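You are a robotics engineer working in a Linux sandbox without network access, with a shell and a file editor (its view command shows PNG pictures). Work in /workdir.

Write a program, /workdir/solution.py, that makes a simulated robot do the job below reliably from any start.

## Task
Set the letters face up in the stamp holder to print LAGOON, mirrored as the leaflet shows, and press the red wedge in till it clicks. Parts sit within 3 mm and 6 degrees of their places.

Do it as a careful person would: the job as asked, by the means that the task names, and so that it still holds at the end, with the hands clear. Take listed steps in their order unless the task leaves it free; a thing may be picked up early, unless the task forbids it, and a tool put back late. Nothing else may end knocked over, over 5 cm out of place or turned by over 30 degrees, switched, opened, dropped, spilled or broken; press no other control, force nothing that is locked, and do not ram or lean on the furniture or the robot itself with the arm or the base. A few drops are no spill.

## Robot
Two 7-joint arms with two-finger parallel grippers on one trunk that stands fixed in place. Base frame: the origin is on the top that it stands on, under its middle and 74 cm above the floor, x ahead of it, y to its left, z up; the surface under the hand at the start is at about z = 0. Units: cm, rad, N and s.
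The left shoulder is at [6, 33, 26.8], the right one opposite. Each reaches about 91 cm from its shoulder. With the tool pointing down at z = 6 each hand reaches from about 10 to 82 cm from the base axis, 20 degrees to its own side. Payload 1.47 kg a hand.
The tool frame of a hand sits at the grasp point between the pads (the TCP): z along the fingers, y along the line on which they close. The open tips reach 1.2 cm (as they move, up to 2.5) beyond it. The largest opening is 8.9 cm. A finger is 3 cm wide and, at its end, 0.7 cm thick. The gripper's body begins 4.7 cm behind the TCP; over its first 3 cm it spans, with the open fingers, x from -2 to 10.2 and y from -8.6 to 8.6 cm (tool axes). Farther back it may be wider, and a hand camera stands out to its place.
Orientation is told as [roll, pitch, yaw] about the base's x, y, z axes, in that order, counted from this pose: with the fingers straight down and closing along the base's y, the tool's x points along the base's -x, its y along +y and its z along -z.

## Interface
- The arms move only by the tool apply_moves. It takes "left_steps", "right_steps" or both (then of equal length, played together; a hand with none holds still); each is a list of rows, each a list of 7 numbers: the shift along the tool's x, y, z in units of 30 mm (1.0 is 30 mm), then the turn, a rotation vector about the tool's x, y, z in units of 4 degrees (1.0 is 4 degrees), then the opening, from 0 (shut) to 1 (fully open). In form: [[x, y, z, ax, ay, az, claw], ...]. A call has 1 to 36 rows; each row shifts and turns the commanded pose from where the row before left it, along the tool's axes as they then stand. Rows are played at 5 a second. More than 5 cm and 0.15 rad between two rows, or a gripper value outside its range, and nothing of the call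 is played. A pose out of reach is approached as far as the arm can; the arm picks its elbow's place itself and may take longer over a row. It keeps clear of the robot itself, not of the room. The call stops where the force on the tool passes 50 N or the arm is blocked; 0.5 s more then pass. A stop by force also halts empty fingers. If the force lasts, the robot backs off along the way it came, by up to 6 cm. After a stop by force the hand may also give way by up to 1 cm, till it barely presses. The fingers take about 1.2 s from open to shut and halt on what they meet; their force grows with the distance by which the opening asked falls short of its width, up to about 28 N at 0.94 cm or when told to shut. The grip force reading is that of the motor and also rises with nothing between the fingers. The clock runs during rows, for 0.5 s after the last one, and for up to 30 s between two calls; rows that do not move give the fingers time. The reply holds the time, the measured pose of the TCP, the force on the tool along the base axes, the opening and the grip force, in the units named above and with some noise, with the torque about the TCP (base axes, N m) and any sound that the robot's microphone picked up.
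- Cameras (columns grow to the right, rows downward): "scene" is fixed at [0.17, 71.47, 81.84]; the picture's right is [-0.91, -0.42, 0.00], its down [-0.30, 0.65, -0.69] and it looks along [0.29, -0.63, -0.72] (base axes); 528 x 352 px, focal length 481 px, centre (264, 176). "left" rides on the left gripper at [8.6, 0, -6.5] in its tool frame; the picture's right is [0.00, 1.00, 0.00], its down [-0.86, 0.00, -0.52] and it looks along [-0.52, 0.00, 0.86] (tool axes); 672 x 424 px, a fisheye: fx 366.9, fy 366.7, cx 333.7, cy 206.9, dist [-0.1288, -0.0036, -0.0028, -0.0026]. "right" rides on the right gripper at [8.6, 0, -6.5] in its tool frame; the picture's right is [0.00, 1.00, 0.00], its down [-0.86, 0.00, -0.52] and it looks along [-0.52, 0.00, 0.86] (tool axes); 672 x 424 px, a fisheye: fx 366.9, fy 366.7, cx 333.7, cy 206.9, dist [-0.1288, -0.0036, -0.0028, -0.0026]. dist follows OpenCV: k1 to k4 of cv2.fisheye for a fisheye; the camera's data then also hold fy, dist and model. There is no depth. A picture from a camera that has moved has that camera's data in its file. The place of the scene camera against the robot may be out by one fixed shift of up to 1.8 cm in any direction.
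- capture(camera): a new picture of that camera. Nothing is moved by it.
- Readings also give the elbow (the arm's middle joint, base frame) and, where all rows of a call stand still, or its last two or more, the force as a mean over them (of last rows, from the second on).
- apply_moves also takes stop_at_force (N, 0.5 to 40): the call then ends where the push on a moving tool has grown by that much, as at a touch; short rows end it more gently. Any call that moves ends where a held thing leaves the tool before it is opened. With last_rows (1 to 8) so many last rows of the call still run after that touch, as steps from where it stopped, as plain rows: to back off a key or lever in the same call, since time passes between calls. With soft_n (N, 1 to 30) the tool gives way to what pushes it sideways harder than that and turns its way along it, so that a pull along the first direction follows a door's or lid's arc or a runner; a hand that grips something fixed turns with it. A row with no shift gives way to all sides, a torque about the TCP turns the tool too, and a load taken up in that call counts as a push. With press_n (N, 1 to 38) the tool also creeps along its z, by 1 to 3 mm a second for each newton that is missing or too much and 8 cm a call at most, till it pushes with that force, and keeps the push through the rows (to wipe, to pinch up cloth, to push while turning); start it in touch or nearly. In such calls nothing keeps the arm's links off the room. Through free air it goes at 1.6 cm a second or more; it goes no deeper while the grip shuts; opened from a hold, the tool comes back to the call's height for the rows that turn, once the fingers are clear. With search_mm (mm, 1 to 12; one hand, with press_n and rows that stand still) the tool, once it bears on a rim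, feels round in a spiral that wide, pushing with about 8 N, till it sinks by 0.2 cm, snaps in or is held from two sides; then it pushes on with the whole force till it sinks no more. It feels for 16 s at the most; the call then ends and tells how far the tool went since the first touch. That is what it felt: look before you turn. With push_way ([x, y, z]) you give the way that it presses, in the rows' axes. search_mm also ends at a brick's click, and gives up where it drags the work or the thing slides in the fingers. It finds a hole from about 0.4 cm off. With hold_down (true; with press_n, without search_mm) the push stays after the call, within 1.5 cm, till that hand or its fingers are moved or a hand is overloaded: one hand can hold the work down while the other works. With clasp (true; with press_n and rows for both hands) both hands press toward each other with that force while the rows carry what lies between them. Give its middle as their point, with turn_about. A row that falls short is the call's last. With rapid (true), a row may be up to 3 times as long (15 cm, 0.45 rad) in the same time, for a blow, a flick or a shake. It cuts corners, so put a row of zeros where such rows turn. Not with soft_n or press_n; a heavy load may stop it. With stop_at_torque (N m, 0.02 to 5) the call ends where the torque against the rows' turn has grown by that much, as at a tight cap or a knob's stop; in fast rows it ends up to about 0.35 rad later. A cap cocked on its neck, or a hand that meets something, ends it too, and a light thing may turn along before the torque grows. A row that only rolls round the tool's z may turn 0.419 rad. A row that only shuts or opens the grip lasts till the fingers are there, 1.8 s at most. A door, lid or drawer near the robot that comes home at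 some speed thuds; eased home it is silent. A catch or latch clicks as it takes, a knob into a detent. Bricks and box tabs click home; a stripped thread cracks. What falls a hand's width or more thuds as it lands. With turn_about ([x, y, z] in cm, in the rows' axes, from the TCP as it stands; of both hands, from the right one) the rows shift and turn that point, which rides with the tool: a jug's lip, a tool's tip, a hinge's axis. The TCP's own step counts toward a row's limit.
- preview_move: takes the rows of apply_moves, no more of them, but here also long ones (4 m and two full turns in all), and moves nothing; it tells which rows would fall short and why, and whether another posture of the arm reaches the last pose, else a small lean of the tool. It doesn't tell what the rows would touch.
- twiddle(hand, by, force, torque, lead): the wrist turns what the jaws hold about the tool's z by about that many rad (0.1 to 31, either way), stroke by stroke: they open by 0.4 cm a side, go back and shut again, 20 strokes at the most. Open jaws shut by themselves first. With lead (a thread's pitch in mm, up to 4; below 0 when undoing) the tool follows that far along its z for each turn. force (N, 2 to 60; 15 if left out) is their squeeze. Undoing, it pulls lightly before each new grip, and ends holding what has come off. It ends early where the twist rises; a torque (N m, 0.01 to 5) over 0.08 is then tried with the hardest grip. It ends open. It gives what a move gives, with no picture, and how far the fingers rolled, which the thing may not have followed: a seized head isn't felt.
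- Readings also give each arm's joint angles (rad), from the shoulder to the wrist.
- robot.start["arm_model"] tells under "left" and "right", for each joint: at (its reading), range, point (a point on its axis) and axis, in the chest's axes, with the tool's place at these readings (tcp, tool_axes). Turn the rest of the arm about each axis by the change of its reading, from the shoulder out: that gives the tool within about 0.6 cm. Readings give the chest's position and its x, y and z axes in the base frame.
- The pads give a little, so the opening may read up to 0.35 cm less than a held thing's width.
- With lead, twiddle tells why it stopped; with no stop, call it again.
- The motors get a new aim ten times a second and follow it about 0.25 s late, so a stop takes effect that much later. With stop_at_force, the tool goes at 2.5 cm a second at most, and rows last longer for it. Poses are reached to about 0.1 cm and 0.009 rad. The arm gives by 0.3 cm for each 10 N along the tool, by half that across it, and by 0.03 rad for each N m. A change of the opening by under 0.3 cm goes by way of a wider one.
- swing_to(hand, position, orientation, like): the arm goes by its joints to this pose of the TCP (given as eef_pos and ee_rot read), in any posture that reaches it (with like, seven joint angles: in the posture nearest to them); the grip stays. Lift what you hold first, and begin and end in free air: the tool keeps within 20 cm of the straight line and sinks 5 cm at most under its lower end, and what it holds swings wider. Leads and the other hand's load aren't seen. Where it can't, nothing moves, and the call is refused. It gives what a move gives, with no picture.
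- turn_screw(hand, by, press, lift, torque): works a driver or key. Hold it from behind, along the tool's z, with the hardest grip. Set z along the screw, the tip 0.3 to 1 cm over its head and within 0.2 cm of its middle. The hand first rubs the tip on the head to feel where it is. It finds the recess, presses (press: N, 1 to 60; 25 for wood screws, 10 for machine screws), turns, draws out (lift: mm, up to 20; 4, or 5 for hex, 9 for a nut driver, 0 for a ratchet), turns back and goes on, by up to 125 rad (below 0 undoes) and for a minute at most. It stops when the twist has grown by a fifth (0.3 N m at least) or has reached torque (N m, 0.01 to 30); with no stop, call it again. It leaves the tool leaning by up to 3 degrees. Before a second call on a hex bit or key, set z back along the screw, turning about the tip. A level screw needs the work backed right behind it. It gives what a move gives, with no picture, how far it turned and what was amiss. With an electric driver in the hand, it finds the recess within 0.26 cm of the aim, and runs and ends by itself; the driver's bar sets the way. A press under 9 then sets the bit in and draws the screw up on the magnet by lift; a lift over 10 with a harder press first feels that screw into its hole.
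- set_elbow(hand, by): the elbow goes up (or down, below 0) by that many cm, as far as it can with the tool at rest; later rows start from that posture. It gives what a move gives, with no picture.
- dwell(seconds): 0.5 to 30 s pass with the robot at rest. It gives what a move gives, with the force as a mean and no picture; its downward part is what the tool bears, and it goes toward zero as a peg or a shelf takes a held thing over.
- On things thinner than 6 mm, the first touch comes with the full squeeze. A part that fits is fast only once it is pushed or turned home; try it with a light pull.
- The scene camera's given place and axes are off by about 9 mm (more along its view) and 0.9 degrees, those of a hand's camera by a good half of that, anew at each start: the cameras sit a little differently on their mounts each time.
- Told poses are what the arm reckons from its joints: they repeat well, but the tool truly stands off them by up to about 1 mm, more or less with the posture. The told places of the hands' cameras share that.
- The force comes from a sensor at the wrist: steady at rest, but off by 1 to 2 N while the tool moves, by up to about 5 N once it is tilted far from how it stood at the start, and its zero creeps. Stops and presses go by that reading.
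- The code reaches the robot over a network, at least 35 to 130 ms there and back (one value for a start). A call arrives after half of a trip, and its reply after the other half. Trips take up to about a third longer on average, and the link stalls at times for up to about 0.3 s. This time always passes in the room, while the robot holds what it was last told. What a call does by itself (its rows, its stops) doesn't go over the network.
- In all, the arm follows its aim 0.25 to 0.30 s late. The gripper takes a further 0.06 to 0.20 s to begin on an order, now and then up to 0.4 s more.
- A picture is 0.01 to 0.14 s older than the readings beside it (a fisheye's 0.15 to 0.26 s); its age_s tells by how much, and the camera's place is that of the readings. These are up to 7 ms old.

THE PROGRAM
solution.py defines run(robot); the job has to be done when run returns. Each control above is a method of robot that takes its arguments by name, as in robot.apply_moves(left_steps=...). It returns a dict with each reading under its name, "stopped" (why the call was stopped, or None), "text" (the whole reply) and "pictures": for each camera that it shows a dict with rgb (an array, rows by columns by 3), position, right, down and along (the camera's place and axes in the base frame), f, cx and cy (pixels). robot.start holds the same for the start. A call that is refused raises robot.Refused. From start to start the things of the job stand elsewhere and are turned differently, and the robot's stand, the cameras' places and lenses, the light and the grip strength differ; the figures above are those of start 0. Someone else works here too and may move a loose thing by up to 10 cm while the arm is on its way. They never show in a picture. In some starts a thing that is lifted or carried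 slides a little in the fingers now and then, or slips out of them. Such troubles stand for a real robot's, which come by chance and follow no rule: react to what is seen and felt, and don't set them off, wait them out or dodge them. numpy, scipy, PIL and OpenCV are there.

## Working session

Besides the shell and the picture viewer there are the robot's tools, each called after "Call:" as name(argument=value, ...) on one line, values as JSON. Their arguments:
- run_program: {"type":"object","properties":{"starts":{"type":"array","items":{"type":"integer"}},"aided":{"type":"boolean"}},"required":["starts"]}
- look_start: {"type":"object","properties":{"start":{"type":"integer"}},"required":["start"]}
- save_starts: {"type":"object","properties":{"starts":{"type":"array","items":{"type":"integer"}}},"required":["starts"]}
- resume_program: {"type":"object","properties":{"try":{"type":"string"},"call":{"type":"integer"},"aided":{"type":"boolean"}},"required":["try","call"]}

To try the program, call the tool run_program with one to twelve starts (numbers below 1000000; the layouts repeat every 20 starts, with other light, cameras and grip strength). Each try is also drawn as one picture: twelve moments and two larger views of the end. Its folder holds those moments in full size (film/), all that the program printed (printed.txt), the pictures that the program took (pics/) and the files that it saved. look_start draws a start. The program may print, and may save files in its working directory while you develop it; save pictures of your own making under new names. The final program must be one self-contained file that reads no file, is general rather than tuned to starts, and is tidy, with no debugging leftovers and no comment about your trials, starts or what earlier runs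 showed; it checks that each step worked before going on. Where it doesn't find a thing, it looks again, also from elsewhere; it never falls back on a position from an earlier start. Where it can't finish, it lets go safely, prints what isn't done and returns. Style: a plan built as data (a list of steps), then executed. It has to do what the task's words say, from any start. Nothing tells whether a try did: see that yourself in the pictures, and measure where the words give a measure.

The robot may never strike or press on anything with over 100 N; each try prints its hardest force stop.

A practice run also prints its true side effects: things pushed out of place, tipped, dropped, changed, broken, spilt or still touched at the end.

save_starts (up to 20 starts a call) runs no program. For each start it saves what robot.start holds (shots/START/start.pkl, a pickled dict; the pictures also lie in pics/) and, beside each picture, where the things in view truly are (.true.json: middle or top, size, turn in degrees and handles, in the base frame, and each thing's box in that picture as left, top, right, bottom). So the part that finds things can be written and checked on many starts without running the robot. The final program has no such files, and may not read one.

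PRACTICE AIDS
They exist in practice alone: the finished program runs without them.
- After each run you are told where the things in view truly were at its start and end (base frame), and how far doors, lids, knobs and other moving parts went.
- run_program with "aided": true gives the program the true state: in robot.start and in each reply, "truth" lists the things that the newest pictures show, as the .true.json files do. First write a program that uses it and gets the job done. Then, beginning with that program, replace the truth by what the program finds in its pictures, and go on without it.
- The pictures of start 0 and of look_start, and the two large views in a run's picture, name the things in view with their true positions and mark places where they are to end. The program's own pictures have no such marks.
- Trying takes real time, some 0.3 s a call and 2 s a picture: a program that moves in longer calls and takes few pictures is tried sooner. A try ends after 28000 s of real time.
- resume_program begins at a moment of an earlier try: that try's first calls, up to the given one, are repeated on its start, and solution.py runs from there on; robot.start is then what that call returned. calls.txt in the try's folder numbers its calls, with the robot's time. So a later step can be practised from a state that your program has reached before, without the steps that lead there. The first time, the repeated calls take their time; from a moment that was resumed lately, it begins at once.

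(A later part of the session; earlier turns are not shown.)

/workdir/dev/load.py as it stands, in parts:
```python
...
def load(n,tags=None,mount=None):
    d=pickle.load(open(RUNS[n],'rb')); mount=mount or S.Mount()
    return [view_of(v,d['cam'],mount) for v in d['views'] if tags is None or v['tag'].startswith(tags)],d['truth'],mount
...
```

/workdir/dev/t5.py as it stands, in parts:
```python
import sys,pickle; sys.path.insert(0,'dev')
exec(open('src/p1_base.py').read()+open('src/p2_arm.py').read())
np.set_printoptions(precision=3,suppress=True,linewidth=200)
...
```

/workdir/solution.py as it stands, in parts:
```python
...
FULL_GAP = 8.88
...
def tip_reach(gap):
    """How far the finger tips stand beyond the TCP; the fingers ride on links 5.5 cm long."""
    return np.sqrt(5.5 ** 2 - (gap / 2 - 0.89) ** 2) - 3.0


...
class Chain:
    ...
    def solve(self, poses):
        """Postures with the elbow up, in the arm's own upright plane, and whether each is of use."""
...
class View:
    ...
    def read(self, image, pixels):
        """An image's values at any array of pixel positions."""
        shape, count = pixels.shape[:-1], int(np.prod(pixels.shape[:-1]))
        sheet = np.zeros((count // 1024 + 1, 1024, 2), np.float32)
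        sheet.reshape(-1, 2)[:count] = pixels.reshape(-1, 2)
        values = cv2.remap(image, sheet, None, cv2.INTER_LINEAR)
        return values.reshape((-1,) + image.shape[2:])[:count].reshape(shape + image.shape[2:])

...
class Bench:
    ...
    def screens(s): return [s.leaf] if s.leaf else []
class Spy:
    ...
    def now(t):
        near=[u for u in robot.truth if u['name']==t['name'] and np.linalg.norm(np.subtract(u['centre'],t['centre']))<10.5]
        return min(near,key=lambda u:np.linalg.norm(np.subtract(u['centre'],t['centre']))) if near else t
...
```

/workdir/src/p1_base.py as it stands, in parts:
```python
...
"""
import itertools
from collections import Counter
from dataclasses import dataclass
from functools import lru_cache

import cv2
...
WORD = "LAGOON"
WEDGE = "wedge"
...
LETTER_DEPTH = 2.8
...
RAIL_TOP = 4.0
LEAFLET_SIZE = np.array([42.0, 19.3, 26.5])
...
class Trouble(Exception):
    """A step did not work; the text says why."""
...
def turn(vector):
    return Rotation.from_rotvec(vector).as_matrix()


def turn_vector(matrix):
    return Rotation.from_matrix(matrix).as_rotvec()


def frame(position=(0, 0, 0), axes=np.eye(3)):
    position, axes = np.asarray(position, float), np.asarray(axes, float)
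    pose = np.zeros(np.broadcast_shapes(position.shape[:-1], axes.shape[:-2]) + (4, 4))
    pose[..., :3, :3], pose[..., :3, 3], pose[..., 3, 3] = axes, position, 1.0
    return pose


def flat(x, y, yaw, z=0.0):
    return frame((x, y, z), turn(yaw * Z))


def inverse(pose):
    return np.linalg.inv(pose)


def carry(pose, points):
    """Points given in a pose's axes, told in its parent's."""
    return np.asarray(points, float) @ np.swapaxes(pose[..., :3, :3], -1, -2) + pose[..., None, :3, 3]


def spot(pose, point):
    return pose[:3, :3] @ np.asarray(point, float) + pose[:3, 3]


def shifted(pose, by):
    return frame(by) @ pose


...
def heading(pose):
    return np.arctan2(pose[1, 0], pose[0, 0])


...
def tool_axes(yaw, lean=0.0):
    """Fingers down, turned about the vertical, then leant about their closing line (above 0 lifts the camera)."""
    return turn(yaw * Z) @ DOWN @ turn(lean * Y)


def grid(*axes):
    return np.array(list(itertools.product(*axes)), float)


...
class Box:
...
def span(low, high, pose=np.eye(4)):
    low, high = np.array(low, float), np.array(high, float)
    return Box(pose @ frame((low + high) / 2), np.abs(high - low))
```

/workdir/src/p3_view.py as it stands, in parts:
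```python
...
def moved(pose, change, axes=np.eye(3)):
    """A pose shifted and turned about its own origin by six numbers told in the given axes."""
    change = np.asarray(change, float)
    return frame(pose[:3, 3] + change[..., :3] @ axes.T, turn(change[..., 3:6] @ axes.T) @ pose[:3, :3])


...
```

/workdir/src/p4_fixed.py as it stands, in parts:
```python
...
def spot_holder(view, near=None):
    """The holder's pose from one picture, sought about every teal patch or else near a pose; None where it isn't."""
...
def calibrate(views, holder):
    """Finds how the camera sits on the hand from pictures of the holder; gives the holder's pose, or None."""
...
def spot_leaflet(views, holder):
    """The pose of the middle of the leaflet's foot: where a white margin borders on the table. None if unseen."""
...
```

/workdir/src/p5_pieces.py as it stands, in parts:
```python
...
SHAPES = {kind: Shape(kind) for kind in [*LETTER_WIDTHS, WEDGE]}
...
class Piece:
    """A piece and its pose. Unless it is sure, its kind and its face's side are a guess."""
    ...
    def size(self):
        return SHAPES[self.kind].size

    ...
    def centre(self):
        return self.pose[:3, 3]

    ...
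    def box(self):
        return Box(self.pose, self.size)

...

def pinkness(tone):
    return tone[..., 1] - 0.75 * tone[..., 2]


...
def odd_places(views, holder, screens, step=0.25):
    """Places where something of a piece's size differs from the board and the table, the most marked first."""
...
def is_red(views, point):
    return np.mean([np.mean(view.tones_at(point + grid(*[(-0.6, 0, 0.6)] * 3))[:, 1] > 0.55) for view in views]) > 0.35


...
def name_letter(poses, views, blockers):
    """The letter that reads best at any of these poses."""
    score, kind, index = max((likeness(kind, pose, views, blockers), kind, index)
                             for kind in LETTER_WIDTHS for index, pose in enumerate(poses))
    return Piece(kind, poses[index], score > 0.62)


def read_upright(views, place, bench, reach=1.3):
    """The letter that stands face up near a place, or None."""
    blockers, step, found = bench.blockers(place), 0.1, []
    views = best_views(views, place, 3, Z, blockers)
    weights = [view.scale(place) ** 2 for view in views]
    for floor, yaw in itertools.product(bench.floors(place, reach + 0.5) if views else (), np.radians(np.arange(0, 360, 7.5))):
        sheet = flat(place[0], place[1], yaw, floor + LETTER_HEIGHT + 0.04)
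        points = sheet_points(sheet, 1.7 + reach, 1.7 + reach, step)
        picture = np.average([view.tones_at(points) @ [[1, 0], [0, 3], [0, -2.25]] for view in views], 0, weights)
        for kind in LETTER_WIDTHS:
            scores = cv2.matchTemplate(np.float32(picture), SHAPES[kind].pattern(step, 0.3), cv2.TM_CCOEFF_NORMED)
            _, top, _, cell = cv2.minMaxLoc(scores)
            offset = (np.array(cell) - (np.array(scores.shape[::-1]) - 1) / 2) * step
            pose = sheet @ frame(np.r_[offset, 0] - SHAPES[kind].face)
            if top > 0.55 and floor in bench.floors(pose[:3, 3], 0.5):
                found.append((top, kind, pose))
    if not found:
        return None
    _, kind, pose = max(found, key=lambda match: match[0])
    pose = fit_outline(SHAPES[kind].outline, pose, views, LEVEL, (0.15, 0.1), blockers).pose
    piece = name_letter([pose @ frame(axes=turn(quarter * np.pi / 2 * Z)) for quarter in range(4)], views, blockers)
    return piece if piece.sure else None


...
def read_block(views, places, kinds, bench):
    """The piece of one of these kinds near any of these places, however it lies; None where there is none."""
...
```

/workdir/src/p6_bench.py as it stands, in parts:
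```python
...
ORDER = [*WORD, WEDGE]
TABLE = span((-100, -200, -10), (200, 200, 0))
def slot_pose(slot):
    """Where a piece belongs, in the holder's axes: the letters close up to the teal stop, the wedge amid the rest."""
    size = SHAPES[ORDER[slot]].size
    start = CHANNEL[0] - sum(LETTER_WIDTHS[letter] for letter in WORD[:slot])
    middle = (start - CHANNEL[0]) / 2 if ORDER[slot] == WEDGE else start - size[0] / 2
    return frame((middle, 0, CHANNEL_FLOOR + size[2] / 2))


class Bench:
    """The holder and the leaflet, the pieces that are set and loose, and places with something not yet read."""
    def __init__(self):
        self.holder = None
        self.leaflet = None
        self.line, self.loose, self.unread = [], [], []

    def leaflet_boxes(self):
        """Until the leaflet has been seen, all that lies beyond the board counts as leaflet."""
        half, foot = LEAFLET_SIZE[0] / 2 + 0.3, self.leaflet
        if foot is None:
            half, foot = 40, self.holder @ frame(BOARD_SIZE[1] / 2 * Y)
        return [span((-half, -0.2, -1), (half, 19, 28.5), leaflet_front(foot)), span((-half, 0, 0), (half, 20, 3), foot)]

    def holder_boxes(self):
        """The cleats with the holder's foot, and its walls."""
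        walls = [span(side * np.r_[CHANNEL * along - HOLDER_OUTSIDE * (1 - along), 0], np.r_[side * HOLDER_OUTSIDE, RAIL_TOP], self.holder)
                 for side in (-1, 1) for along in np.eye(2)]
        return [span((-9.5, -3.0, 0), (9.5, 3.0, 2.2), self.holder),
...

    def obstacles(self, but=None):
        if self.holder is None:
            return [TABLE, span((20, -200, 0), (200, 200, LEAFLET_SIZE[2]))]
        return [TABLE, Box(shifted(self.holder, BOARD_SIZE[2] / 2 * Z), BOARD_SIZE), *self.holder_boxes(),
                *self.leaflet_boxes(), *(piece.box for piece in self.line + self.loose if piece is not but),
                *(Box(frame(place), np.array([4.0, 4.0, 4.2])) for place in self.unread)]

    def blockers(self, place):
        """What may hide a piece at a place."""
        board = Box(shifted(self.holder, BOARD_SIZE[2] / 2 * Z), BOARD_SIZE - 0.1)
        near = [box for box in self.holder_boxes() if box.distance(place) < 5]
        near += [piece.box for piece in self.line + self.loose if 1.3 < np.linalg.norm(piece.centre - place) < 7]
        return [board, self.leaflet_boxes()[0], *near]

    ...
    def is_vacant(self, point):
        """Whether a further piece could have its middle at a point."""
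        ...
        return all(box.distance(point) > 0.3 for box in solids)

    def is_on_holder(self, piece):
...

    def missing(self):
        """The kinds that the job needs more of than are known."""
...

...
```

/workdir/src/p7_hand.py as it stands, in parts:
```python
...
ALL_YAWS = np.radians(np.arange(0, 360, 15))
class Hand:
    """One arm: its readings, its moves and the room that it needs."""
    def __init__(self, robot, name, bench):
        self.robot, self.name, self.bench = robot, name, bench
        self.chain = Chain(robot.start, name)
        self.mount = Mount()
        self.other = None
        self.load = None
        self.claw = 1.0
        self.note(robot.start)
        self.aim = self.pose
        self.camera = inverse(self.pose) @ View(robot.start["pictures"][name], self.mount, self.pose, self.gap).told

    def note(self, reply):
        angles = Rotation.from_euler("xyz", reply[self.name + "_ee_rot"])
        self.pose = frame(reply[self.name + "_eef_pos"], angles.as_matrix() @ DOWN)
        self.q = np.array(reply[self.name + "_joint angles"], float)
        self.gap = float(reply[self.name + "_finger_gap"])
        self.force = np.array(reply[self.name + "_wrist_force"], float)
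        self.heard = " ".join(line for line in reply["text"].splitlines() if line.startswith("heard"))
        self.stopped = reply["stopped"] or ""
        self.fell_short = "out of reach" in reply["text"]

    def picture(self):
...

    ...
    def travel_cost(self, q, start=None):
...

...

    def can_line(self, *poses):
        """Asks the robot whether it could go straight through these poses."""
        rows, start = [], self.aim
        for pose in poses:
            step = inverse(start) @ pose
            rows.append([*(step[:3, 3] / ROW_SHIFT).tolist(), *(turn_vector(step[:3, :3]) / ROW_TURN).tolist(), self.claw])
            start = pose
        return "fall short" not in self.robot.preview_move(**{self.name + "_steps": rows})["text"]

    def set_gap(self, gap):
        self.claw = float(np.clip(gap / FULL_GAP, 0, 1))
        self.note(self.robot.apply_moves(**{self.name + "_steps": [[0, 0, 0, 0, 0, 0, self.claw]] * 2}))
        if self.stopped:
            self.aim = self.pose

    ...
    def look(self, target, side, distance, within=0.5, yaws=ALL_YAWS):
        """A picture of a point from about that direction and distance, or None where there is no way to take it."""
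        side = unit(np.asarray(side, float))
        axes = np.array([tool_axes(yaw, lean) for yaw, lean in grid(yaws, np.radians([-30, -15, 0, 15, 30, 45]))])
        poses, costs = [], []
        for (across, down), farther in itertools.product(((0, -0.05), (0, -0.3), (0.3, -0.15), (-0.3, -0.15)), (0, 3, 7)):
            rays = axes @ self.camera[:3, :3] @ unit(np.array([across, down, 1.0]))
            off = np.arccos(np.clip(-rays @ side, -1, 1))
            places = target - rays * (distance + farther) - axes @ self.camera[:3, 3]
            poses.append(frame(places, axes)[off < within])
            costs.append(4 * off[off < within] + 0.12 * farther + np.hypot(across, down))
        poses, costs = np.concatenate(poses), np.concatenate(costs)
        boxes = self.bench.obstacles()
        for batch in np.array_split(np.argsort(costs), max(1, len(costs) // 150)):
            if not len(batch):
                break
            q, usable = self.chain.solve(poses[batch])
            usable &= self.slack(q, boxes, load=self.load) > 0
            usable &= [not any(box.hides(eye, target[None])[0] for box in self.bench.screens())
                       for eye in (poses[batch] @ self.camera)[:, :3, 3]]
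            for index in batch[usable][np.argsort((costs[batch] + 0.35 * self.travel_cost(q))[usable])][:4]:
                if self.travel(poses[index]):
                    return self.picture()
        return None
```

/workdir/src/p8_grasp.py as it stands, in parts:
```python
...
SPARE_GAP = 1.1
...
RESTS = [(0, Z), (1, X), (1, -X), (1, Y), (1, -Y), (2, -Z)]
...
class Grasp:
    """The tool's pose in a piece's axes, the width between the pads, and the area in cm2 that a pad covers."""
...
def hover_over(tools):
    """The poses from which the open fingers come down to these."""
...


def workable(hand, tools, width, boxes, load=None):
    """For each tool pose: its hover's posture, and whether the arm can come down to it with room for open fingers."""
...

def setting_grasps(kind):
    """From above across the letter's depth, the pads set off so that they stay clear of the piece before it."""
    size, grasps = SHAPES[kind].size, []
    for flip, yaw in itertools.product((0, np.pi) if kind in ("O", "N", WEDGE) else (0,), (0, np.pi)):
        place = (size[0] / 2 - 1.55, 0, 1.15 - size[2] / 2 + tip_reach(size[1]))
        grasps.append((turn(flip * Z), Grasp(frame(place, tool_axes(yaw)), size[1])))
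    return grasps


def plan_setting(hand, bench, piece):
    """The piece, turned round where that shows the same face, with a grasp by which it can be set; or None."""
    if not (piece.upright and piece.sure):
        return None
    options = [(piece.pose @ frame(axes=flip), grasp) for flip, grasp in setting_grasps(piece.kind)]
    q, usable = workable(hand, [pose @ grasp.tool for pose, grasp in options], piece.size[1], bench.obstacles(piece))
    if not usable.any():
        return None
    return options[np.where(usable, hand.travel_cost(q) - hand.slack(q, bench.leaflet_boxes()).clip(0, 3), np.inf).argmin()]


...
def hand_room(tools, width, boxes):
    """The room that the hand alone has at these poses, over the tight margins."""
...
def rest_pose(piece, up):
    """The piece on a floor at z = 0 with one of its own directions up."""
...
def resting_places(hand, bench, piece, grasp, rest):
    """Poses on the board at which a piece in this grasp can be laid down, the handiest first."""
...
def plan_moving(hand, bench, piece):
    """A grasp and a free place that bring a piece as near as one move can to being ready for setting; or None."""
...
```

```bash
cd /workdir; python3 - <<'E'
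p='src/p7_hand.py'; s=open(p).read()
s=s.replace('''        self.claw = 1.0
        self.note(robot.start)''','''        self.claw = 1.0
        self.clicks = 0
        self.note(robot.start)''')
s=s.replace('''        self.heard = " ".join(line for line in reply["text"].splitlines() if line.startswith("heard"))
''','''        self.clicks += bool(re.search(r"heard:.*(snap|click)", reply["text"]))
''')
s=s.replace('''        self.force = np.array(reply[self.name + "_wrist_force"], float)
''','')
a=s.index('    def can_line'); b=s.index('    def set_gap')
s=s[:a]+s[b:]
open(p,'w').write(s)
p='src/p1_base.py'; s=open(p).read()
s=s.replace('import itertools\n','import itertools\nimport re\n').replace('from functools import lru_cache\n','from functools import lru_cache, partial\nfrom typing import Callable\n')
open(p,'w').write(s)
p='src/p6_bench.py'; s=open(p).read()
s=s.replace('''        self.leaflet = None
        self.line''','''        self.leaflet = None
        self.mapped = False
        self.line''')
s=s.replace('''            return [TABLE, span((20, -200, 0), (200, 200, LEAFLET_SIZE[2]))]
''','''            return [TABLE, span((20, -200, 0), (200, 200, LEAFLET_SIZE[2]))]
        if not self.mapped:
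            return [Box(shifted(TABLE.pose, 6 * Z), TABLE.size), *self.leaflet_boxes()]
''')
open(p,'w').write(s)
E
cat > src/p9_job.py <<'E'


# ------------------------------------------------------------------ the work

CLEAR_HEIGHT = 33.0
PARKING = (18, 60, CLEAR_HEIGHT)
OVERVIEWS = [((30, -12, 40), 0, 20), ((30, -30, 40), 0, 10), ((30, 8, 40), 0, 10), ((40, -12, 40), -90, 20)]
CALIBRATION_LOOKS = [(90, (0, -0.3, 1)), (0, (-0.5, 0, 1)), (180, (0.45, 0, 1)), (-90, (0, 0, 1)), (-90, (0, 0.6, 1))]
SURVEYS = [[(27, 7), (27, -8), (0, -8), (0, 7), (-27, 7), (-27, -8)],
           [(38, 10), (36, -12), (13, -13), (14, 12), (-14, 12), (-13, -13), (-36, -12), (-38, 10)]]
IN_HAND = np.array([0.4, 0.15, 0.4, 0.01, 0.2, 0.01])
LEANING = np.array([0.15, 0.15, 0.1, 0.02, 0.02, 0.03])
ELBOW_ROOM = 0.3


class Job:
    """The skills that the plan is made of. Each checks its own outcome and raises Trouble where it is wrong."""

    def __init__(self, robot):
        self.bench = Bench()
        self.hand, self.spare = (Hand(robot, name, self.bench) for name in ("right", "left"))
        self.hand.other, self.spare.other = self.spare, self.hand
        self.held = None
        self.holder_views = []
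        self.surveys = 0
        self.parked = self.surveyed = self.line_checked = self.locked = self.finished = False

    # ---- moving with checks

    def check_held(self):
        if self.held is not None and self.hand.gap < self.hand.load.size @ np.abs(self.held.pose[1, :3]) - 0.7:
            kind, self.held, self.hand.load = self.held.kind, None, None
            raise Trouble(f"the {kind} slipped out of the fingers")

    def hold(self, piece):
        self.held, self.hand.load = piece, piece and piece.box

    def travel(self, pose):
        arrived = self.hand.travel(pose)
        self.check_held()
        if not arrived:
            raise Trouble(self.hand.stopped or "there is no free way for the arm")

    def move(self, pose, step=2.5, **guards):
        arrived = self.hand.line(pose, step, **guards)
        self.check_held()
        return arrived

    def release(self):
        """Opens the fingers a little and rises from what they held."""
        self.hold(None)
        self.hand.set_gap(min(self.hand.gap, LETTER_DEPTH) + SPARE_GAP)
        self.move(hover_over(self.hand.aim))

    def looks(self, target, sides, distance, within=0.5):
        if self.hand.claw < 1:
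            self.hand.set_gap(FULL_GAP)
        return [view for side in sides if (view := self.hand.look(target, side, distance, within))]

    # ---- getting to know the table

    def make_room(self):
        for hand in (self.spare, self.hand):
            if hand.pose[2, 3] < CLEAR_HEIGHT - 1:
                hand.line(shifted(hand.aim, (CLEAR_HEIGHT - hand.pose[2, 3]) * Z), 4.0)
        poses = frame(PARKING, [tool_axes(yaw) for yaw in ALL_YAWS])
        q, usable = self.spare.chain.solve(poses)
        self.parked = any(map(self.spare.travel, poses[usable][np.argsort(self.spare.travel_cost(q[usable]))][:6]))
        if not self.parked:
            raise Trouble("the left hand can't be moved aside")

    def find_holder(self):
        bench, hand = self.bench, self.hand
        for place, *degrees in OVERVIEWS:
            if hand.travel(frame(place, tool_axes(*np.radians(degrees)))):
                views = [hand.picture()]
                bench.holder = spot_holder(views[0])
            if bench.holder is not None:
                views += [hand.look(spot(bench.holder, RAIL_TOP * Z), bench.holder[:3, :3] @ side, 20, 0.6,
                                    [heading(bench.holder) + np.radians(yaw)]) for yaw, side in CALIBRATION_LOOKS]
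                self.holder_views = [view for view in views if view]
                bench.holder = calibrate(self.holder_views, bench.holder)
            if bench.holder is not None:
                return
        raise Trouble("the stamp holder is not in sight")

    def survey(self):
        """Finds and reads all loose pieces afresh."""
        bench = self.bench
        bench.loose, bench.unread, bench.mapped = [], [], False
        views = [view for x, y in SURVEYS[self.surveys % len(SURVEYS)]
                 for view in self.looks(spot(bench.holder, (x, y, 2)), [Z], 27)]
        self.surveys += 1
        if not views:
            raise Trouble("the camera can't be brought over the board")
        if bench.leaflet is None:
            bench.leaflet = spot_leaflet(self.holder_views + views, bench.holder)
        for least in (0.6, 0.35):
            places = [place for place, mark in odd_places(views, bench.holder, bench.screens()) if mark > least]
            bench.unread, bench.mapped = [place for place in places if is_off_robot(place, self.hand, self.spare)][:14], True
            for place in list(bench.unread):
                piece = read_upright(views, place, bench)
                if piece is not None:
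                    bench.enter(piece, place)
            for place in list(bench.unread):
                if bench.missing():
                    bench.enter(self.examine(place), place)
            if not bench.missing():
                break
        if bench.line:
            self.check_line()
        if bench.missing():
            self.search_holder()
        if bench.missing():
            raise Trouble("not in sight: " + ", ".join(bench.missing()))
        self.surveyed = True

    def examine(self, place):
        """The piece at a place, from close by: from above and, unless it is a letter that stands, from the sides."""
        views = self.looks(place, [Z], 16, 0.4)
        piece = read_upright(views, place, self.bench)
        if piece is None:
            views += self.looks(place, grid((-0.7, 0.7), (-0.7, 0.7), [1.1])[[0, 1, 3, 2]], 16)
        if piece is None and len(views) > 1:
            kinds = [WEDGE] if is_red(views, place) else sorted(set(WORD))
            piece = read_block(views, [place], kinds, self.bench)
        return piece

    def search_holder(self):
        """Seeks a piece that has fallen on the holder or against it."""
        bench = self.bench
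        views = self.looks(spot(bench.holder, RAIL_TOP * Z), [Z, *grid((-0.6, 0.6), (-0.6, 0.6), [1.1])[[0, 1, 3, 2]]], 19)
        places = carry(bench.holder, np.r_[grid(np.linspace(-10, 10, 9), (-3.6, 3.6), [2.8]),
                                           grid(np.linspace(-10, 10, 9), (-1.3, 1.3), (4.6, 6.6))])
        if len(views) > 2:
            bench.enter(read_block(views, places, sorted(set(bench.missing())), bench))

    # ---- taking up and laying down

    def look_again(self, piece):
        """Brings a piece's pose up to date from the hover above it; tells whether it was where it was thought."""
        view, before = self.hand.picture(), piece.pose
        if piece.upright and piece.kind != WEDGE:
            seen = read_upright([view], piece.centre, self.bench)
            if seen is None or seen.kind != piece.kind:
                raise Trouble(f"the {piece.kind} is no longer where it was")
            piece.pose = max((seen.pose @ flip for flip in same_looks(piece.kind)), key=lambda pose: pose[:3, 0] @ before[:3, 0])
        else:
            fit = fit_outline(SHAPES[piece.kind].outline, before, [view], LEVEL if piece.level else LEANING,
                              (0.35, 0.2, 0.1), self.bench.blockers(piece.centre))
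            if fit.support < 0.45:
                raise Trouble(f"the {piece.kind} is no longer where it was")
            piece.pose = fit.pose
        return np.linalg.norm((piece.pose - before)[:3, 3]) < 0.5 and piece.pose[:3, 0] @ before[:3, 0] > 0.99

    def pick(self, piece, grasp):
        """Takes a piece up; tells False where it has shifted, so that the grasp has to be planned anew."""
        hand = self.hand
        hand.set_gap(grasp.width + SPARE_GAP)
        self.travel(hover_over(piece.pose @ grasp.tool))
        if not self.look_again(piece):
            return False
        tool = piece.pose @ grasp.tool
        if not (self.move(shifted(tool, 0.6 * (hover_over(tool) - tool)[:3, 3])) and self.move(tool, 0.5, stop_at_force=6)):
            raise Trouble(f"the fingers can't get down beside the {piece.kind}")
        hand.set_gap(0)
        if not -0.45 < hand.gap - grasp.width < 0.35:
            hand.set_gap(grasp.width + SPARE_GAP)
            raise Trouble(f"the fingers did not close on the {piece.kind}")
        self.bench.loose.remove(piece)
        self.hold(Piece(piece.kind, inverse(grasp.tool), piece.sure))
        if not self.move(hover_over(tool), 1.5):
            raise Trouble(f"the {piece.kind} can't be lifted")
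        return True

    def measure_held(self, view):
        """Finds how the piece sits between the fingers now."""
        axes, outline = view.tool[:3, :3], SHAPES[self.held.kind].outline
        fits = [fit_outline(outline, moved(view.tool @ self.held.pose, slide, axes), [view], IN_HAND, axes=axes)
                for slide in grid((0, -0.4, 0.4), [0], (0, 0.4), [0], (0, -0.2, 0.2), [0])]
        best = max(fits, key=lambda fit: fit.support + 0.04 * (fit is fits[0]))
        self.check_held()
        if best.support < 0.4:
            raise Trouble(f"the {self.held.kind} does not sit in the fingers as it should")
        self.hold(Piece(self.held.kind, inverse(view.tool) @ best.pose, self.held.sure))

    def lay_down(self, pose):
        self.travel(hover_over(pose @ inverse(self.held.pose)))
        self.measure_held(self.hand.picture())
        self.lower(pose @ inverse(self.held.pose))

    def lower(self, tool):
        """Lowers the held piece till it touches, at about this pose of the tool, and lets go."""
        if self.move(shifted(tool, 0.7 * Z), 0.5, stop_at_force=6):
            self.move(shifted(tool, -0.6 * Z), 0.12, stop_at_force=4)
        self.release()

    def shift(self, piece):
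        """Moves a piece to a free place, nearer to standing upright if it can."""
        bench, plan = self.bench, plan_moving(self.hand, self.bench, piece)
        if plan is None:
            raise Trouble(f"there is no way to take the {piece.kind} up")
        grasp, pose = plan
        if self.pick(piece, grasp):
            self.lay_down(pose)
            bench.unread.append(pose[:3, 3])
            seen = self.examine(pose[:3, 3])
            if seen is None:
                raise Trouble(f"the {piece.kind} is not where it was laid")
            bench.enter(seen, pose[:3, 3])

    def fetch(self, kind):
        """Ends with a piece of that kind in the fingers, held as for setting it."""
        bench = self.bench
        for _ in range(8):
            strays = [piece for piece in bench.loose if bench.is_on_holder(piece)]
            pieces = strays or [piece for piece in bench.loose if piece.kind == kind]
            if not pieces:
                raise Trouble(f"no {kind} is known")
            piece = min(pieces, key=lambda piece: (not piece.sure, not piece.upright, -piece.centre[2]))
            plan = plan_setting(self.hand, bench, piece) if piece.kind == kind and len(strays) < 2 else None
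            if plan is None:
                self.shift(piece)
                continue
            piece.pose, grasp = plan
            if self.pick(piece, grasp):
                return
        raise Trouble(f"the {kind} can't be stood upright")

    # ---- setting the line

    def sight_holder(self, view):
        """The holder's pose as this picture shows it."""
        blockers = [piece.box for piece in self.bench.line]
        if self.held is not None:
            blockers.append(Box(view.tool @ self.held.pose, self.held.size))
        fit = fit_outline(HOLDER_OUTLINE, self.bench.holder, [view], LEVEL * [0.1, 0.1, 1, 1, 1, 0.02], (0.3, 0.2, 0.1), blockers)
        if fit.support < 0.4:
            raise Trouble("the holder's rim does not show where it should")
        return flat(fit.pose[0, 3], fit.pose[1, 3], heading(fit.pose))

    def insert(self, slot):
        """Lowers the held piece into the channel, slides a letter up to the one before it, and lets go."""
        place, is_letter = slot_pose(slot), ORDER[slot] != WEDGE
        entry = shifted(place, -ELBOW_ROOM * is_letter * X)

        def tool_at(holder, pose, rise=0.0):
            return shifted(holder @ pose @ inverse(self.held.pose), rise * Z)

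        self.travel(tool_at(self.bench.holder, entry, 3.8))
        for _ in range(4):
            view = self.hand.picture()
            self.measure_held(view)
            holder = self.sight_holder(view)
            if hand_room(tool_at(holder, entry), LETTER_DEPTH, self.bench.holder_boxes()) < -0.15:
                raise Trouble(f"the {ORDER[slot]} has slid too far in the fingers to be set")
            self.move(tool_at(holder, entry, 2.8))
            if self.move(tool_at(holder, entry, 1.2), 0.3, stop_at_force=5):
                self.move(tool_at(holder, entry, -0.5), 0.12, stop_at_force=5)
            if (self.hand.pose - tool_at(holder, entry))[2, 3] < 0.3:
                break
            self.move(shifted(self.hand.aim, (tool_at(holder, entry, 3.8) - self.hand.aim)[2, 3] * Z))
        else:
            raise Trouble(f"the {ORDER[slot]} does not go down into the channel")
        if is_letter:
            self.move(shifted(self.hand.aim, 0.12 * Z))
            self.move(shifted(self.hand.aim, (ELBOW_ROOM + 0.6) * holder[:3, 0]), 0.08, stop_at_force=3)
        self.release()

    def read_slot(self, slot, view):
        """The piece in its place as a picture shows it, or None where it isn't within the tolerance."""
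        kind, holder = ORDER[slot], self.sight_holder(view)
        place = holder @ slot_pose(slot)
        others = [piece.box for index, piece in enumerate(self.bench.line) if index != slot] + self.bench.holder_boxes()
        fit = fit_outline(SHAPES[kind].outline, place, [view], LEVEL, blockers=others)
        off = inverse(place) @ fit.pose
        if fit.support < 0.45 or np.hypot(off[0, 3], off[1, 3]) > 0.28 or abs(heading(off)) > np.radians(4):
            return None
        if kind != WEDGE:
            seen = name_letter(quarter_turns(fit.pose), [view], others)
            if not (seen.sure and seen.kind == kind and any(np.allclose(seen.pose @ flip, fit.pose) for flip in same_looks(kind))):
                return None
        return Piece(kind, self.bench.holder @ slot_pose(slot) @ off)

    def set_piece(self, slot):
        self.fetch(ORDER[slot])
        self.insert(slot)
        piece = self.read_slot(slot, self.hand.picture())
        if piece is None:
            raise Trouble(f"the {ORDER[slot]} does not sit in its place")
        self.bench.line.append(piece)

    def check_line(self):
        """Reads the line from above. What isn't right, and all after it, no longer counts as set."""
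        bench, line = self.bench, self.bench.line
        middle = (line[0].centre + line[-1].centre) / 2
        views = []
        for side in (Z, bench.holder[:3, :3] @ (0, -0.4, 1)):
            views += self.looks(middle, [side], 18, 0.4)
            good = [any(self.read_slot(slot, view) for view in views) for slot in range(len(line))]
            if all(good):
                return True
        bench.line = line[:good.index(False)]
        bench.loose += [piece for piece, is_good in zip(line, good) if is_good and piece not in bench.line]
        return False

    def proofread(self):
        self.line_checked = self.check_line()
        if not self.line_checked:
            raise Trouble("the line does not read as it should")

    def press_wedge(self):
        """Presses on the wedge with the shut finger tips, set off from the last letter, till it clicks."""
        hand, wedge = self.hand, self.bench.line[-1]
        top = spot(wedge.pose, (-0.35, 0, wedge.size[2] / 2 + tip_reach(0)))
        tools = frame(top, [tool_axes(heading(self.bench.holder) + yaw) for yaw in (-np.pi / 2, np.pi / 2)])
        q, usable = hand.chain.solve(hover_over(tools))
        tool = tools[np.where(usable, hand.travel_cost(q), np.inf).argmin()]
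        hand.set_gap(0)
        self.travel(hover_over(tool))
        self.move(shifted(tool, 1.0 * Z), 0.5, stop_at_force=6)
        for force in (5, 10, 18, 28):
            self.move(shifted(tool, -1.2 * Z), 0.08, stop_at_force=force)
            self.move(shifted(tool, 0.5 * Z))
            if hand.clicks:
                break
        self.move(hover_over(tool))
        self.locked = hand.clicks > 0
        if not self.locked:
            raise Trouble("the wedge did not click")

    def finish(self):
        if not self.check_line():
            self.locked = False
            raise Trouble("the locked line does not read as it should")
        self.withdraw()
        self.finished = True

    # ---- after trouble

    def recover(self):
        """Lays down what is held, lifts the hand off the work and has the table looked over again."""
        self.surveyed = self.line_checked = False
        try:
            if self.held is not None:
                self.put_away()
        except Trouble as trouble:
            print("While laying a piece down:", trouble)
        if self.held is not None:
            self.lower_anywhere()
        if self.hand.pose[2, 3] < 12:
            self.hand.line(shifted(self.hand.aim, (12 - self.hand.pose[2, 3]) * Z))

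    def put_away(self):
        hand, held = self.hand, self.held
        self.move(shifted(hand.aim, max(0, 11 - hand.pose[2, 3]) * Z))
        piece = Piece(held.kind, hand.pose @ held.pose)
        grasp = Grasp(inverse(held.pose), hand.gap)
        rest = rest_pose(piece, max((up for _, up in RESTS), key=lambda up: up @ piece.pose[2, :3]))
        pose = next(resting_places(hand, self.bench, piece, grasp, rest, strict=False), None)
        if pose is not None:
            self.travel(hover_over(pose @ grasp.tool))
            self.lower(pose @ grasp.tool)

    def lower_anywhere(self):
        self.hand.line(shifted(self.hand.aim, -self.hand.pose[2, 3] * Z), 0.4, stop_at_force=4)
        self.release()

    def withdraw(self):
        hand = self.hand
        poses = frame(hand.chain.shoulder * [1, 1, 0] + (26, -8, CLEAR_HEIGHT), [tool_axes(yaw) for yaw in ALL_YAWS])
        q, usable = hand.chain.solve(poses)
        any(map(hand.travel, poses[usable][np.argsort(hand.travel_cost(q[usable]))][:6]))


# ------------------------------------------------------------------ the plan

@dataclass(eq=False)
class Step:
    name: str
    do: Callable
    is_done: Callable
    tries: int = 5


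def make_plan(job):
    bench = job.bench

    def setting(slot):
        return Step(f"set the {ORDER[slot]} (piece {slot + 1})", partial(job.set_piece, slot), lambda: len(bench.line) > slot, 7)

    return [Step("move the left hand aside", job.make_room, lambda: job.parked, 2),
            Step("find the holder", job.find_holder, lambda: bench.holder is not None, 2),
            Step("find the pieces", job.survey, lambda: job.surveyed),
            *[setting(slot) for slot in range(len(WORD))],
            Step("proofread the line", job.proofread, lambda: job.line_checked or job.locked),
            setting(len(WORD)),
            Step("press the wedge till it clicks", job.press_wedge, lambda: job.locked, 2),
            Step("check the stamp and take the hand away", job.finish, lambda: job.finished, 2)]


def run(robot):
    """Always does the first step of the plan that isn't done; trouble may undo earlier ones."""
    job = Job(robot)
    plan, failures = make_plan(job), Counter()
    while step := next((step for step in plan if not step.is_done()), None):
        try:
            step.do()
            print("Done:", step.name)
        except Trouble as trouble:
            print(f"Trouble at '{step.name}': {trouble}")
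            job.recover()
            failures[step] += 1
            if failures[step] >= step.tries:
                job.withdraw()
                print("Not done:", "; ".join(step.name for step in plan if not step.is_done()))
                return
    print(f"{WORD} is set and the wedge has clicked.")
E
python3 - <<'E'
p='/workdir/src/p6_bench.py'; s=open(p).read()
s=s.replace('''    def blockers(self, place):''','''    def screens(self):
        """What hides the board and the table from a camera."""
        return self.leaflet_boxes() if self.holder is not None else []

    def known(self):
        """All that is accounted for, with a margin."""
        boxes = [*self.holder_boxes(), *(piece.box for piece in self.line + self.loose)]
        return self.leaflet_boxes() + [Box(box.pose, box.size + 0.5) for box in boxes]

    def enter(self, piece, place=None):
        """Notes what has been read at a place, unless it is a piece that is known already."""
        self.unread = [other for other in self.unread if place is None or not np.allclose(other, place)]
        if piece is not None and self.is_vacant(piece.centre):
            self.loose.append(piece)

    def blockers(self, place):''')
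s=s.replace('''    def screens(self):
        """What hides the board and the table from a camera."""
        return self.leaflet_boxes() if self.holder is not None else []

''','')
open(p,'w').write(s)
p='/workdir/src/p7_hand.py'; s=open(p).read()
s=s.replace('self.bench.screens()','self.bench.leaflet_boxes()')
open(p,'w').write(s)
p='/workdir/src/p9_job.py'; s=open(p).read()
s=s.replace('bench.screens()','bench.known()')
s=s.replace('''class Job:''','''def is_off_robot(place, *hands):
    return all(np.linalg.norm((place - foot)[:2]) > 8 for foot in [np.zeros(3), *(hand.chain.shoulder for hand in hands)])


class Job:''')
s=s.replace(', rest, strict=False)',', rest)')
open(p,'w').write(s)
p='/workdir/src/p5_pieces.py'; s=open(p).read()
s=s.replace('''def pinkness(tone):''','''def quarter_turns(pose):
    return [pose @ flat(0, 0, quarter * np.pi / 2) for quarter in range(4)]


def same_looks(kind):
    """The turns about its face's axis that leave a piece looking the same."""
    return quarter_turns(np.eye(4))[::2 if kind in ("O", "N", WEDGE) else 4]


def pinkness(tone):''')
s=s.replace("name_letter([pose @ frame(axes=turn(quarter * np.pi / 2 * Z)) for quarter in range(4)], views, blockers)","name_letter(quarter_turns(pose), views, blockers)")
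open(p,'w').write(s)
p='/workdir/src/p8_grasp.py'; s=open(p).read()
a=s.index('def setting_grasps'); b=s.index('    q, usable = workable(hand, [pose @ grasp.tool')
s=s[:a]+'''def setting_grasps(piece):
    """From above across the letter's depth, the pads set off so that they stay clear of the piece before it."""
    width, depth, height = piece.size
    return [Grasp(frame((width / 2 - 1.55, 0, 1.15 - height / 2 + tip_reach(depth)), tool_axes(yaw)), depth) for yaw in (0, np.pi)]


def plan_setting(hand, bench, piece):
    """The piece's pose, turned round where it looks the same so, with a grasp by which it can be set; or None."""
    if not (piece.upright and piece.sure):
        return None
    options = [(piece.pose @ flip, grasp) for flip in same_looks(piece.kind) for grasp in setting_grasps(piece)]
'''+s[b:]
open(p,'w').write(s)
E
cat > dev/spy.py <<'E'


# ===== development only
import pickle, time as _time
class Spy:
    def __init__(s,r): s.r=r; s.truth=None; s.n=0; s.t=0; s.last=None
    def __getattr__(s,k):
        v=getattr(s.r,k)
        if k in ('apply_moves','swing_to','dwell','capture'):
            def f(**kw):
                s.n+=1
                try: rep=v(**kw)
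                except s.r.Refused as e: print('   [%d] REFUSED'%s.n,k,str(e)[:200]); raise
                if 'truth' in rep and k=='capture': s.truth=rep['truth']
                if k!='capture':
                    s.t=rep['time']; s.last=rep
                    heard=[l for l in rep['text'].splitlines() if l.startswith('heard')]
                    if rep['stopped'] or heard or 'out of reach' in rep['text']:
                        print('   [%d] t%.0f'%(s.n,s.t),k,(rep['stopped'] or '')[:60],heard,'pos',rep['right_eef_pos'],'F',rep['right_wrist_force'],'gap',rep['right_finger_gap'],'SHORT'*('out of reach' in rep['text']))
                return rep
            return f
        return v
np.set_printoptions(precision=2,suppress=True,linewidth=200)
_run=run; _log=[]
def _wrap(cls,name,after):
    old=getattr(cls,name)
    def new(self,*a,**k):
        r=old(self,*a,**k); after(self,r,*a,**k); return r
    setattr(cls,name,new)
def _d(p): return '%s%s %s tilt%.0f yaw%.0f'%(p.kind,'' if p.sure else '?',p.centre,np.degrees(np.arccos(np.clip(p.pose[2,2],-1,1))),np.degrees(heading(p.pose))) if p else None
def run(robot):
    spy=Spy(robot); fits=[]
    global fit_outline
    _fo=fit_outline
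    def fit_outline(*a,**k):
        f=_fo(*a,**k); fits.append(f.support); return f
    def pic(self,v):
        v.call=spy.n
        _log.append(dict(tag=str(spy.n),rgb=v.rgb.astype(np.uint8),told=v.told,tool=v.tool,gap=v.gap,q=self.q,truth=spy.truth,state=pickle.dumps(dict(holder=self.bench.holder,leaflet=self.bench.leaflet,change=self.mount.change,cast=self.mount.cast,line=[(p.kind,p.pose) for p in self.bench.line],loose=[(p.kind,p.pose,p.sure) for p in self.bench.loose],load=None if self.load is None else (self.load.pose,self.load.size)))))
    _wrap(Hand,'picture',pic)
    def near(p):
        T=[t for t in spy.truth or [] if 'block' in t['name'] or 'wedge' in t['name']]
        if not T: return ''
        t=min(T,key=lambda t:np.linalg.norm(p-t['centre'])); return 'true %s %s tilt%s yaw%s'%(t['name'][7:12],t['centre'],t['tilt'],t['yaw'])
    _wrap(Bench,'enter',lambda s,r,p,place=None: print('   [%d] enter'%spy.n,_d(p),'at',place,'sup %.2f'%(fits[-1] if fits else 0)))
    _wrap(Job,'look_again',lambda s,r,p: print('   [%d] again'%spy.n,r,_d(p),'sup %.2f'%fits[-1],near(p.centre)))
    _wrap(Job,'pick',lambda s,r,p,g: print('   [%d] t%.0f picked'%(spy.n,spy.t),r,'gap',s.hand.gap,'w',g.width,'hold %.1f'%g.hold))
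    _mh=Job.measure_held
    def mh(s,v):
        b=s.held.pose; k=len(fits)
        try: _mh(s,v)
        finally:
            if s.held: print('   [%d] held'%spy.n,s.held.kind,'shift',(s.held.pose-b)[:3,3],'turn',np.degrees(turn_vector(s.held.pose[:3,:3]@b[:3,:3].T)),'sup %.2f first %.2f'%(max(fits[k:]),fits[k]),near((v.tool@s.held.pose)[:3,3]),(v.tool@s.held.pose)[:3,3])
    Job.measure_held=mh
    def sh(s,r,v):
        if s.held: print('   [%d] holder'%spy.n,(inverse(s.bench.holder)@r)[:2,3],'%.2f deg'%np.degrees(heading(r)-heading(s.bench.holder)),'sup %.2f'%fits[-1])
    _wrap(Job,'sight_holder',sh)
    _wrap(Job,'read_slot',lambda s,r,k,v: print('   [%d] slot'%spy.n,k,None if r is None else ((inverse(s.bench.holder@slot_pose(k))@r.pose)[:2,3],round(np.degrees(heading(r.pose)-heading(s.bench.holder)),1)),'sup %.2f %.2f'%tuple(fits[-2:])))
    t0=_time.process_time()
    try: _run(spy)
    finally:
        print('cpu %.0f calls %d time %.0f'%(_time.process_time()-t0,spy.n,spy.t))
        c=robot.start['pictures']['right']
        pickle.dump(dict(views=_log,cam={k:c[k] for k in ('f','fy','cx','cy','dist')}),open('log.pkl','wb'))
E
cat > dev/build.sh <<'E'
#!/bin/bash
cd /workdir
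if [ "$1" = final ]; then cat src/p*.py > solution.py; else cat src/p*.py dev/spy.py > solution.py; fi
python3 -c "import solution" && rm -rf __pycache__ && wc -l solution.py
E
chmod +x dev/build.sh; dev/build.sh; python3 -m pyflakes solution.py 2>&1 | head
```

```text
1769 solution.py
python3.13: No module named pyflakes
```

Call:
run_program(starts=[0], aided=true)

```text
start 0: the program ran to its end; ended at 702 s after 576 calls; force stops 0; side effects: none; picture: runs/011_start0/film.png
truly, at the start (base frame, cm): letter l block middle [38.5, -9.0, 2.4], turned -79.0 degrees; letter a block middle [34.9, -1.6, 2.4], turned -3.0 degrees; letter o block middle [37.9, -23.9, 2.4], turned 36.0 degrees; letter o block middle [27.7, 18.3, 2.4], turned 110.0 degrees; letter n block middle [32.1, -31.8, 2.4], turned 125.0 degrees; red locking wedge middle [36.0, 13.6, 2.3], turned -136.0 degrees; letter stamp leaflet middle [52.0, -0.2, 13.3], turned -92.0 degrees; stamp holder middle [26.8, -2.0, 2.6], turned -90.0 degrees; stamp project board middle [26.8, -2.0, 1.0], turned -90.0 degrees; letter e block middle [29.3, 24.0, 2.4], turned -90.0 degrees; letter m block middle [19.3, 15.5, 2.4], turned -90.0 degrees; letter c block middle [23.8, -27.0, 2.4], turned -90.0 degrees
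truly, at the end (base frame, cm): letter l block middle [26.9, -8.6, 4.4], turned -90.0 degrees; letter a block middle [26.9, -6.7, 4.4], turned -90.0 degrees; letter o block middle [37.9, -23.9, 2.4], turned 36.0 degrees; letter o block middle [27.7, 18.3, 2.4], turned 110.0 degrees; letter n block middle [32.1, -31.8, 2.4], turned 125.0 degrees; red locking wedge middle [36.0, 13.6, 2.3], turned -136.0 degrees; letter c block middle [23.8, -27.0, 2.4], turned -90.0 degrees
SED swing_to it found no way there; nothing moved
   [487] enter G [10.44 21.34  1.2 ] tilt90 yaw-150 at [10.33 21.41  1.9 ] sup 0.76
   [504] enter wedge [35.96 13.71  2.3 ] tilt0 yaw-136 at [35.81 13.83  1.9 ] sup 0.37
   [507] slot 0 (array([-0.03,  0.07]), np.float64(0.1)) sup 0.91 0.93
   [507] slot 1 (array([-0.09,  0.06]), np.float64(-0.2)) sup 0.91 0.87
Done: find the pieces
   [509] REFUSED swing_to it found no way there; nothing moved
Trouble at 'set the G (piece 3)': there is no free way for the arm
   [526] REFUSED swing_to it found no way there; nothing moved
   [527] REFUSED swing_to it found no way there; nothing moved
   [528] REFUSED swing_to it found no way there; nothing moved
   [529] REFUSED swing_to it found no way there; nothing moved
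   [530] REFUSED swing_to it found no way there; nothing moved
   [533] enter O [ 37.96 -23.81   2.38] tilt0 yaw-144 at [ 37.95 -23.92   1.9 ] sup 0.78
   [533] enter M [19.3  15.6   2.38] tilt0 yaw-89 at [19.06 15.63  1.9 ] sup 0.87
   [533] enter O [27.65 18.41  2.38] tilt0 yaw-69 at [27.57 18.36  1.9 ] sup 0.88
   [533] enter C [ 23.8  -26.87   2.38] tilt0 yaw-89 at [ 23.69 -26.88   1.9 ] sup 0.91
   [533] enter N [ 32.13 -31.73   2.38] tilt0 yaw-55 at [ 32.17 -31.91   1.9 ] sup 0.88
   [533] enter E [29.22 24.08  2.38] tilt0 yaw-90 at [29.09 24.1   1.9 ] sup 0.92
   [542] REFUSED swing_to it found no way there; nothing moved
   [543] REFUSED swing_to it found no way there; nothing moved
   [544] REFUSED swing_to it found no way there; nothing moved
   [545] REFUSED swing_to it found no way there; nothing moved
   [546] REFUSED swing_to it found no way there; nothing moved
   [547] REFUSED swing_to it found no way there; nothing moved
   [551] REFUSED swing_to it found no way there; nothing moved
   [554] enter G [10.44 21.34  1.2 ] tilt90 yaw-138 at [10.08 21.41  1.9 ] sup 0.74
   [570] enter wedge [35.96 13.7   2.3 ] tilt0 yaw44 at [36.06 13.58  1.9 ] sup 0.37
   [573] slot 0 (array([-0.03,  0.06]), np.float64(0.1)) sup 0.94 0.93
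   [573] slot 1 (array([-0.09,  0.06]), np.float64(-0.5)) sup 0.94 0.90
Done: find the pieces
   [575] REFUSED swing_to it found no way there; nothing moved
Trouble at 'set the G (piece 3)': there is no free way for the arm
Not done: find the pieces; set the G (piece 3); set the O (piece 4); set the O (piece 5); set the N (piece 6); proofread the line; set the wedge (piece 7); press the wedge till it clicks; check the stamp and take the hand away
cpu 82 calls 576 time 702
```

```bash
cd /workdir; head -70 runs/011_start0/printed.txt; cat shots/0/pics/*.true.json | python3 -c "
import sys,re
s=sys.stdin.read(); print(re.findall(r'letter g.{0,200}',s,flags=re.S)[:2])"
```

```text
Done: move the left hand aside
Done: find the holder
   [37] REFUSED swing_to it found no way there; nothing moved
   [38] REFUSED swing_to it found no way there; nothing moved
   [39] REFUSED swing_to it found no way there; nothing moved
   [40] REFUSED swing_to it found no way there; nothing moved
   [41] REFUSED swing_to it found no way there; nothing moved
   [44] enter M [19.32 15.6   2.38] tilt0 yaw-89 at [19.31 15.63  1.9 ] sup 0.86
   [44] enter O [ 37.97 -23.8    2.38] tilt0 yaw-143 at [ 37.95 -23.92   1.9 ] sup 0.77
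   [44] enter O [27.63 18.42  2.38] tilt0 yaw-68 at [27.57 18.36  1.9 ] sup 0.84
   [44] enter C [ 23.8  -26.86   2.38] tilt0 yaw-89 at [ 23.69 -26.88   1.9 ] sup 0.89
   [44] enter N [ 32.12 -31.72   2.38] tilt0 yaw-55 at [ 32.17 -31.91   1.9 ] sup 0.89
   [44] enter L [38.5  -8.98  2.38] tilt0 yaw-80 at [38.49 -8.93  1.9 ] sup 0.90
   [44] enter A [34.93 -1.53  2.38] tilt0 yaw-3 at [34.76 -1.66  1.9 ] sup 0.90
   [44] enter E [29.21 24.09  2.38] tilt0 yaw-90 at [29.09 24.1   1.9 ] sup 0.93
   [53] REFUSED swing_to it found no way there; nothing moved
   [54] REFUSED swing_to it found no way there; nothing moved
   [55] REFUSED swing_to it found no way there; nothing moved
   [56] REFUSED swing_to it found no way there; nothing moved
   [57] REFUSED swing_to it found no way there; nothing moved
   [58] REFUSED swing_to it found no way there; nothing moved
   [62] REFUSED swing_to it found no way there; nothing moved
   [65] enter G [10.45 21.34  1.2 ] tilt90 yaw-125 at [10.08 21.41  1.9 ] sup 0.74
   [81] enter wedge [35.96 13.7   2.3 ] tilt0 yaw-136 at [35.81 13.58  1.9 ] sup 0.40
Done: find the pieces
   [86] again True L [38.47 -8.88  2.37] tilt0 yaw-79 sup 0.90 true l blo [38.5, -9.0, 2.4] tilt0 yaw-79.0
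   [90] t114 picked True gap 1.79 w 1.8 hold 2.8
   [93] held L shift [ 0.08  0.11 -0.03] turn [-0.18  1.24  0.21] sup 0.92 first 0.92 true l blo [34.9, -8.0, 7.4] tilt1 yaw30.0 [34.86 -7.86  7.36]
   [95] t126 apply_moves stopped in row 8 (right hand): the force on the tool changed [] pos [34.33, -7.01, 4.61] F [0.4, 0.0, 0.9] gap 1.79 
   [101] enter L [34.88 -7.71  2.37] tilt0 yaw30 at [34.74 -7.91  2.38] sup 0.80
   [105] again True L [34.84 -7.72  2.37] tilt0 yaw29 sup 0.81 true l blo [34.9, -7.8, 2.4] tilt0 yaw30.0
   [109] t146 picked True gap 2.8 w 2.8 hold 0.0
   [112] held L shift [-0.07  0.1  -0.03] turn [-0.07 -1.2   0.09] sup 0.80 first 0.76 true l blo [26.8, -8.2, 8.3] tilt0 yaw-90.0 [26.81 -8.09  8.22]
   [112] holder [-0.05  0.02] 0.08 deg sup 0.92
   [115] t156 apply_moves stopped in row 8 (right hand): the force on the tool changed [] pos [26.82, -7.59, 7.31] F [-0.1, -0.5, 0.1] gap 2.8 
   [118] held L shift [-0.1   0.02  0.11] turn [-0.11  2.11  0.1 ] sup 0.89 first 0.75 true l blo [26.9, -8.2, 8.2] tilt1 yaw-90.0 [26.89 -7.94  8.11]
   [118] holder [-0.1   0.05] 0.24 deg sup 0.93
   [121] t163 apply_moves stopped in row 7 (right hand): the force on the tool changed [] pos [27.02, -7.71, 7.65] F [0.1, -0.1, 1.1] gap 2.8 
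   [124] held L shift [ 0.03 -0.02 -0.04] turn [ 0.06 -0.1   0.03] sup 0.85 first 0.85 true l blo [27.0, -8.2, 8.3] tilt1 yaw-90.0 [27.   -8.03  8.14]
   [124] holder [-0.06  0.04] 0.30 deg sup 0.96
   [127] t172 apply_moves stopped in row 14 (right hand): the force on the tool change [] pos [26.8, -7.71, 6.85] F [-0.2, -0.1, 0.9] gap 2.8 
   [129] t175 apply_moves stopped in row 9 (right hand): the force on the tool changed [] pos [26.81, -8.1, 6.96] F [-0.5, 0.4, 0.3] gap 2.8 
   [133] slot 0 (array([-0.02,  0.07]), np.float64(-0.3)) sup 0.93 0.82
Done: set the L (piece 1)
   [137] again True A [34.8  -1.49  2.37] tilt0 yaw-3 sup 0.85 true a blo [34.9, -1.6, 2.4] tilt0 yaw-3.0
   [141] t190 picked True gap 2.8 w 2.8 hold 0.0
   [144] held A shift [-0.07  0.11 -0.04] turn [-0.15  0.23  0.23] sup 0.84 first 0.84 true a blo [26.8, -6.3, 8.3] tilt0 yaw-90.0 [26.8  -6.15  8.19]
   [144] holder [0.02 0.04] 0.15 deg sup 0.86
   [147] t200 apply_moves stopped in row 13 (right hand): the force on the tool change [] pos [26.82, -5.89, 6.79] F [-0.8, -0.5, 0.7] gap 2.8 
   [149] t203 apply_moves stopped in row 8 (right hand): the force on the tool changed [] pos [26.82, -6.24, 6.95] F [-1.3, -0.1, 0.2] gap 2.8 
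   [153] slot 1 (array([-0.06,  0.06]), np.float64(-0.5)) sup 0.88 0.85
Done: set the A (piece 2)
   [155] REFUSED swing_to it found no way there; nothing moved
Trouble at 'set the G (piece 3)': there is no free way for the arm
   [177] REFUSED swing_to it found no way there; nothing moved
   [178] REFUSED swing_to it found no way there; nothing moved
   [179] REFUSED swing_to it found no way there; nothing moved
   [180] REFUSED swing_to it found no way there; nothing moved
   [181] REFUSED swing_to it found no way there; nothing moved
   [182] REFUSED swing_to it found no way there; nothing moved
   [188] enter C [ 23.8  -26.9    2.38] tilt0 yaw-90 at [ 23.69 -26.88   1.9 ] sup 0.83
   [188] enter M [19.33 15.59  2.37] tilt0 yaw-90 at [19.06 15.63  1.9 ] sup 0.94
   [188] enter O [ 37.9  -23.85   2.38] tilt0 yaw-144 at [ 37.95 -23.92   1.9 ] sup 0.86
   [188] enter O [27.6  18.51  2.37] tilt0 yaw-69 at [27.57 18.36  1.9 ] sup 0.86
   [188] enter N [ 32.04 -31.69   2.38] tilt0 yaw-54 at [ 32.17 -31.91   1.9 ] sup 0.81
   [197] REFUSED swing_to it found no way there; nothing moved
   [198] REFUSED swing_to it found no way there; nothing moved
   [199] REFUSED swing_to it found no way there; nothing moved
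   [200] REFUSED swing_to it found no way there; nothing moved
   [201] REFUSED swing_to it found no way there; nothing moved
[]
```

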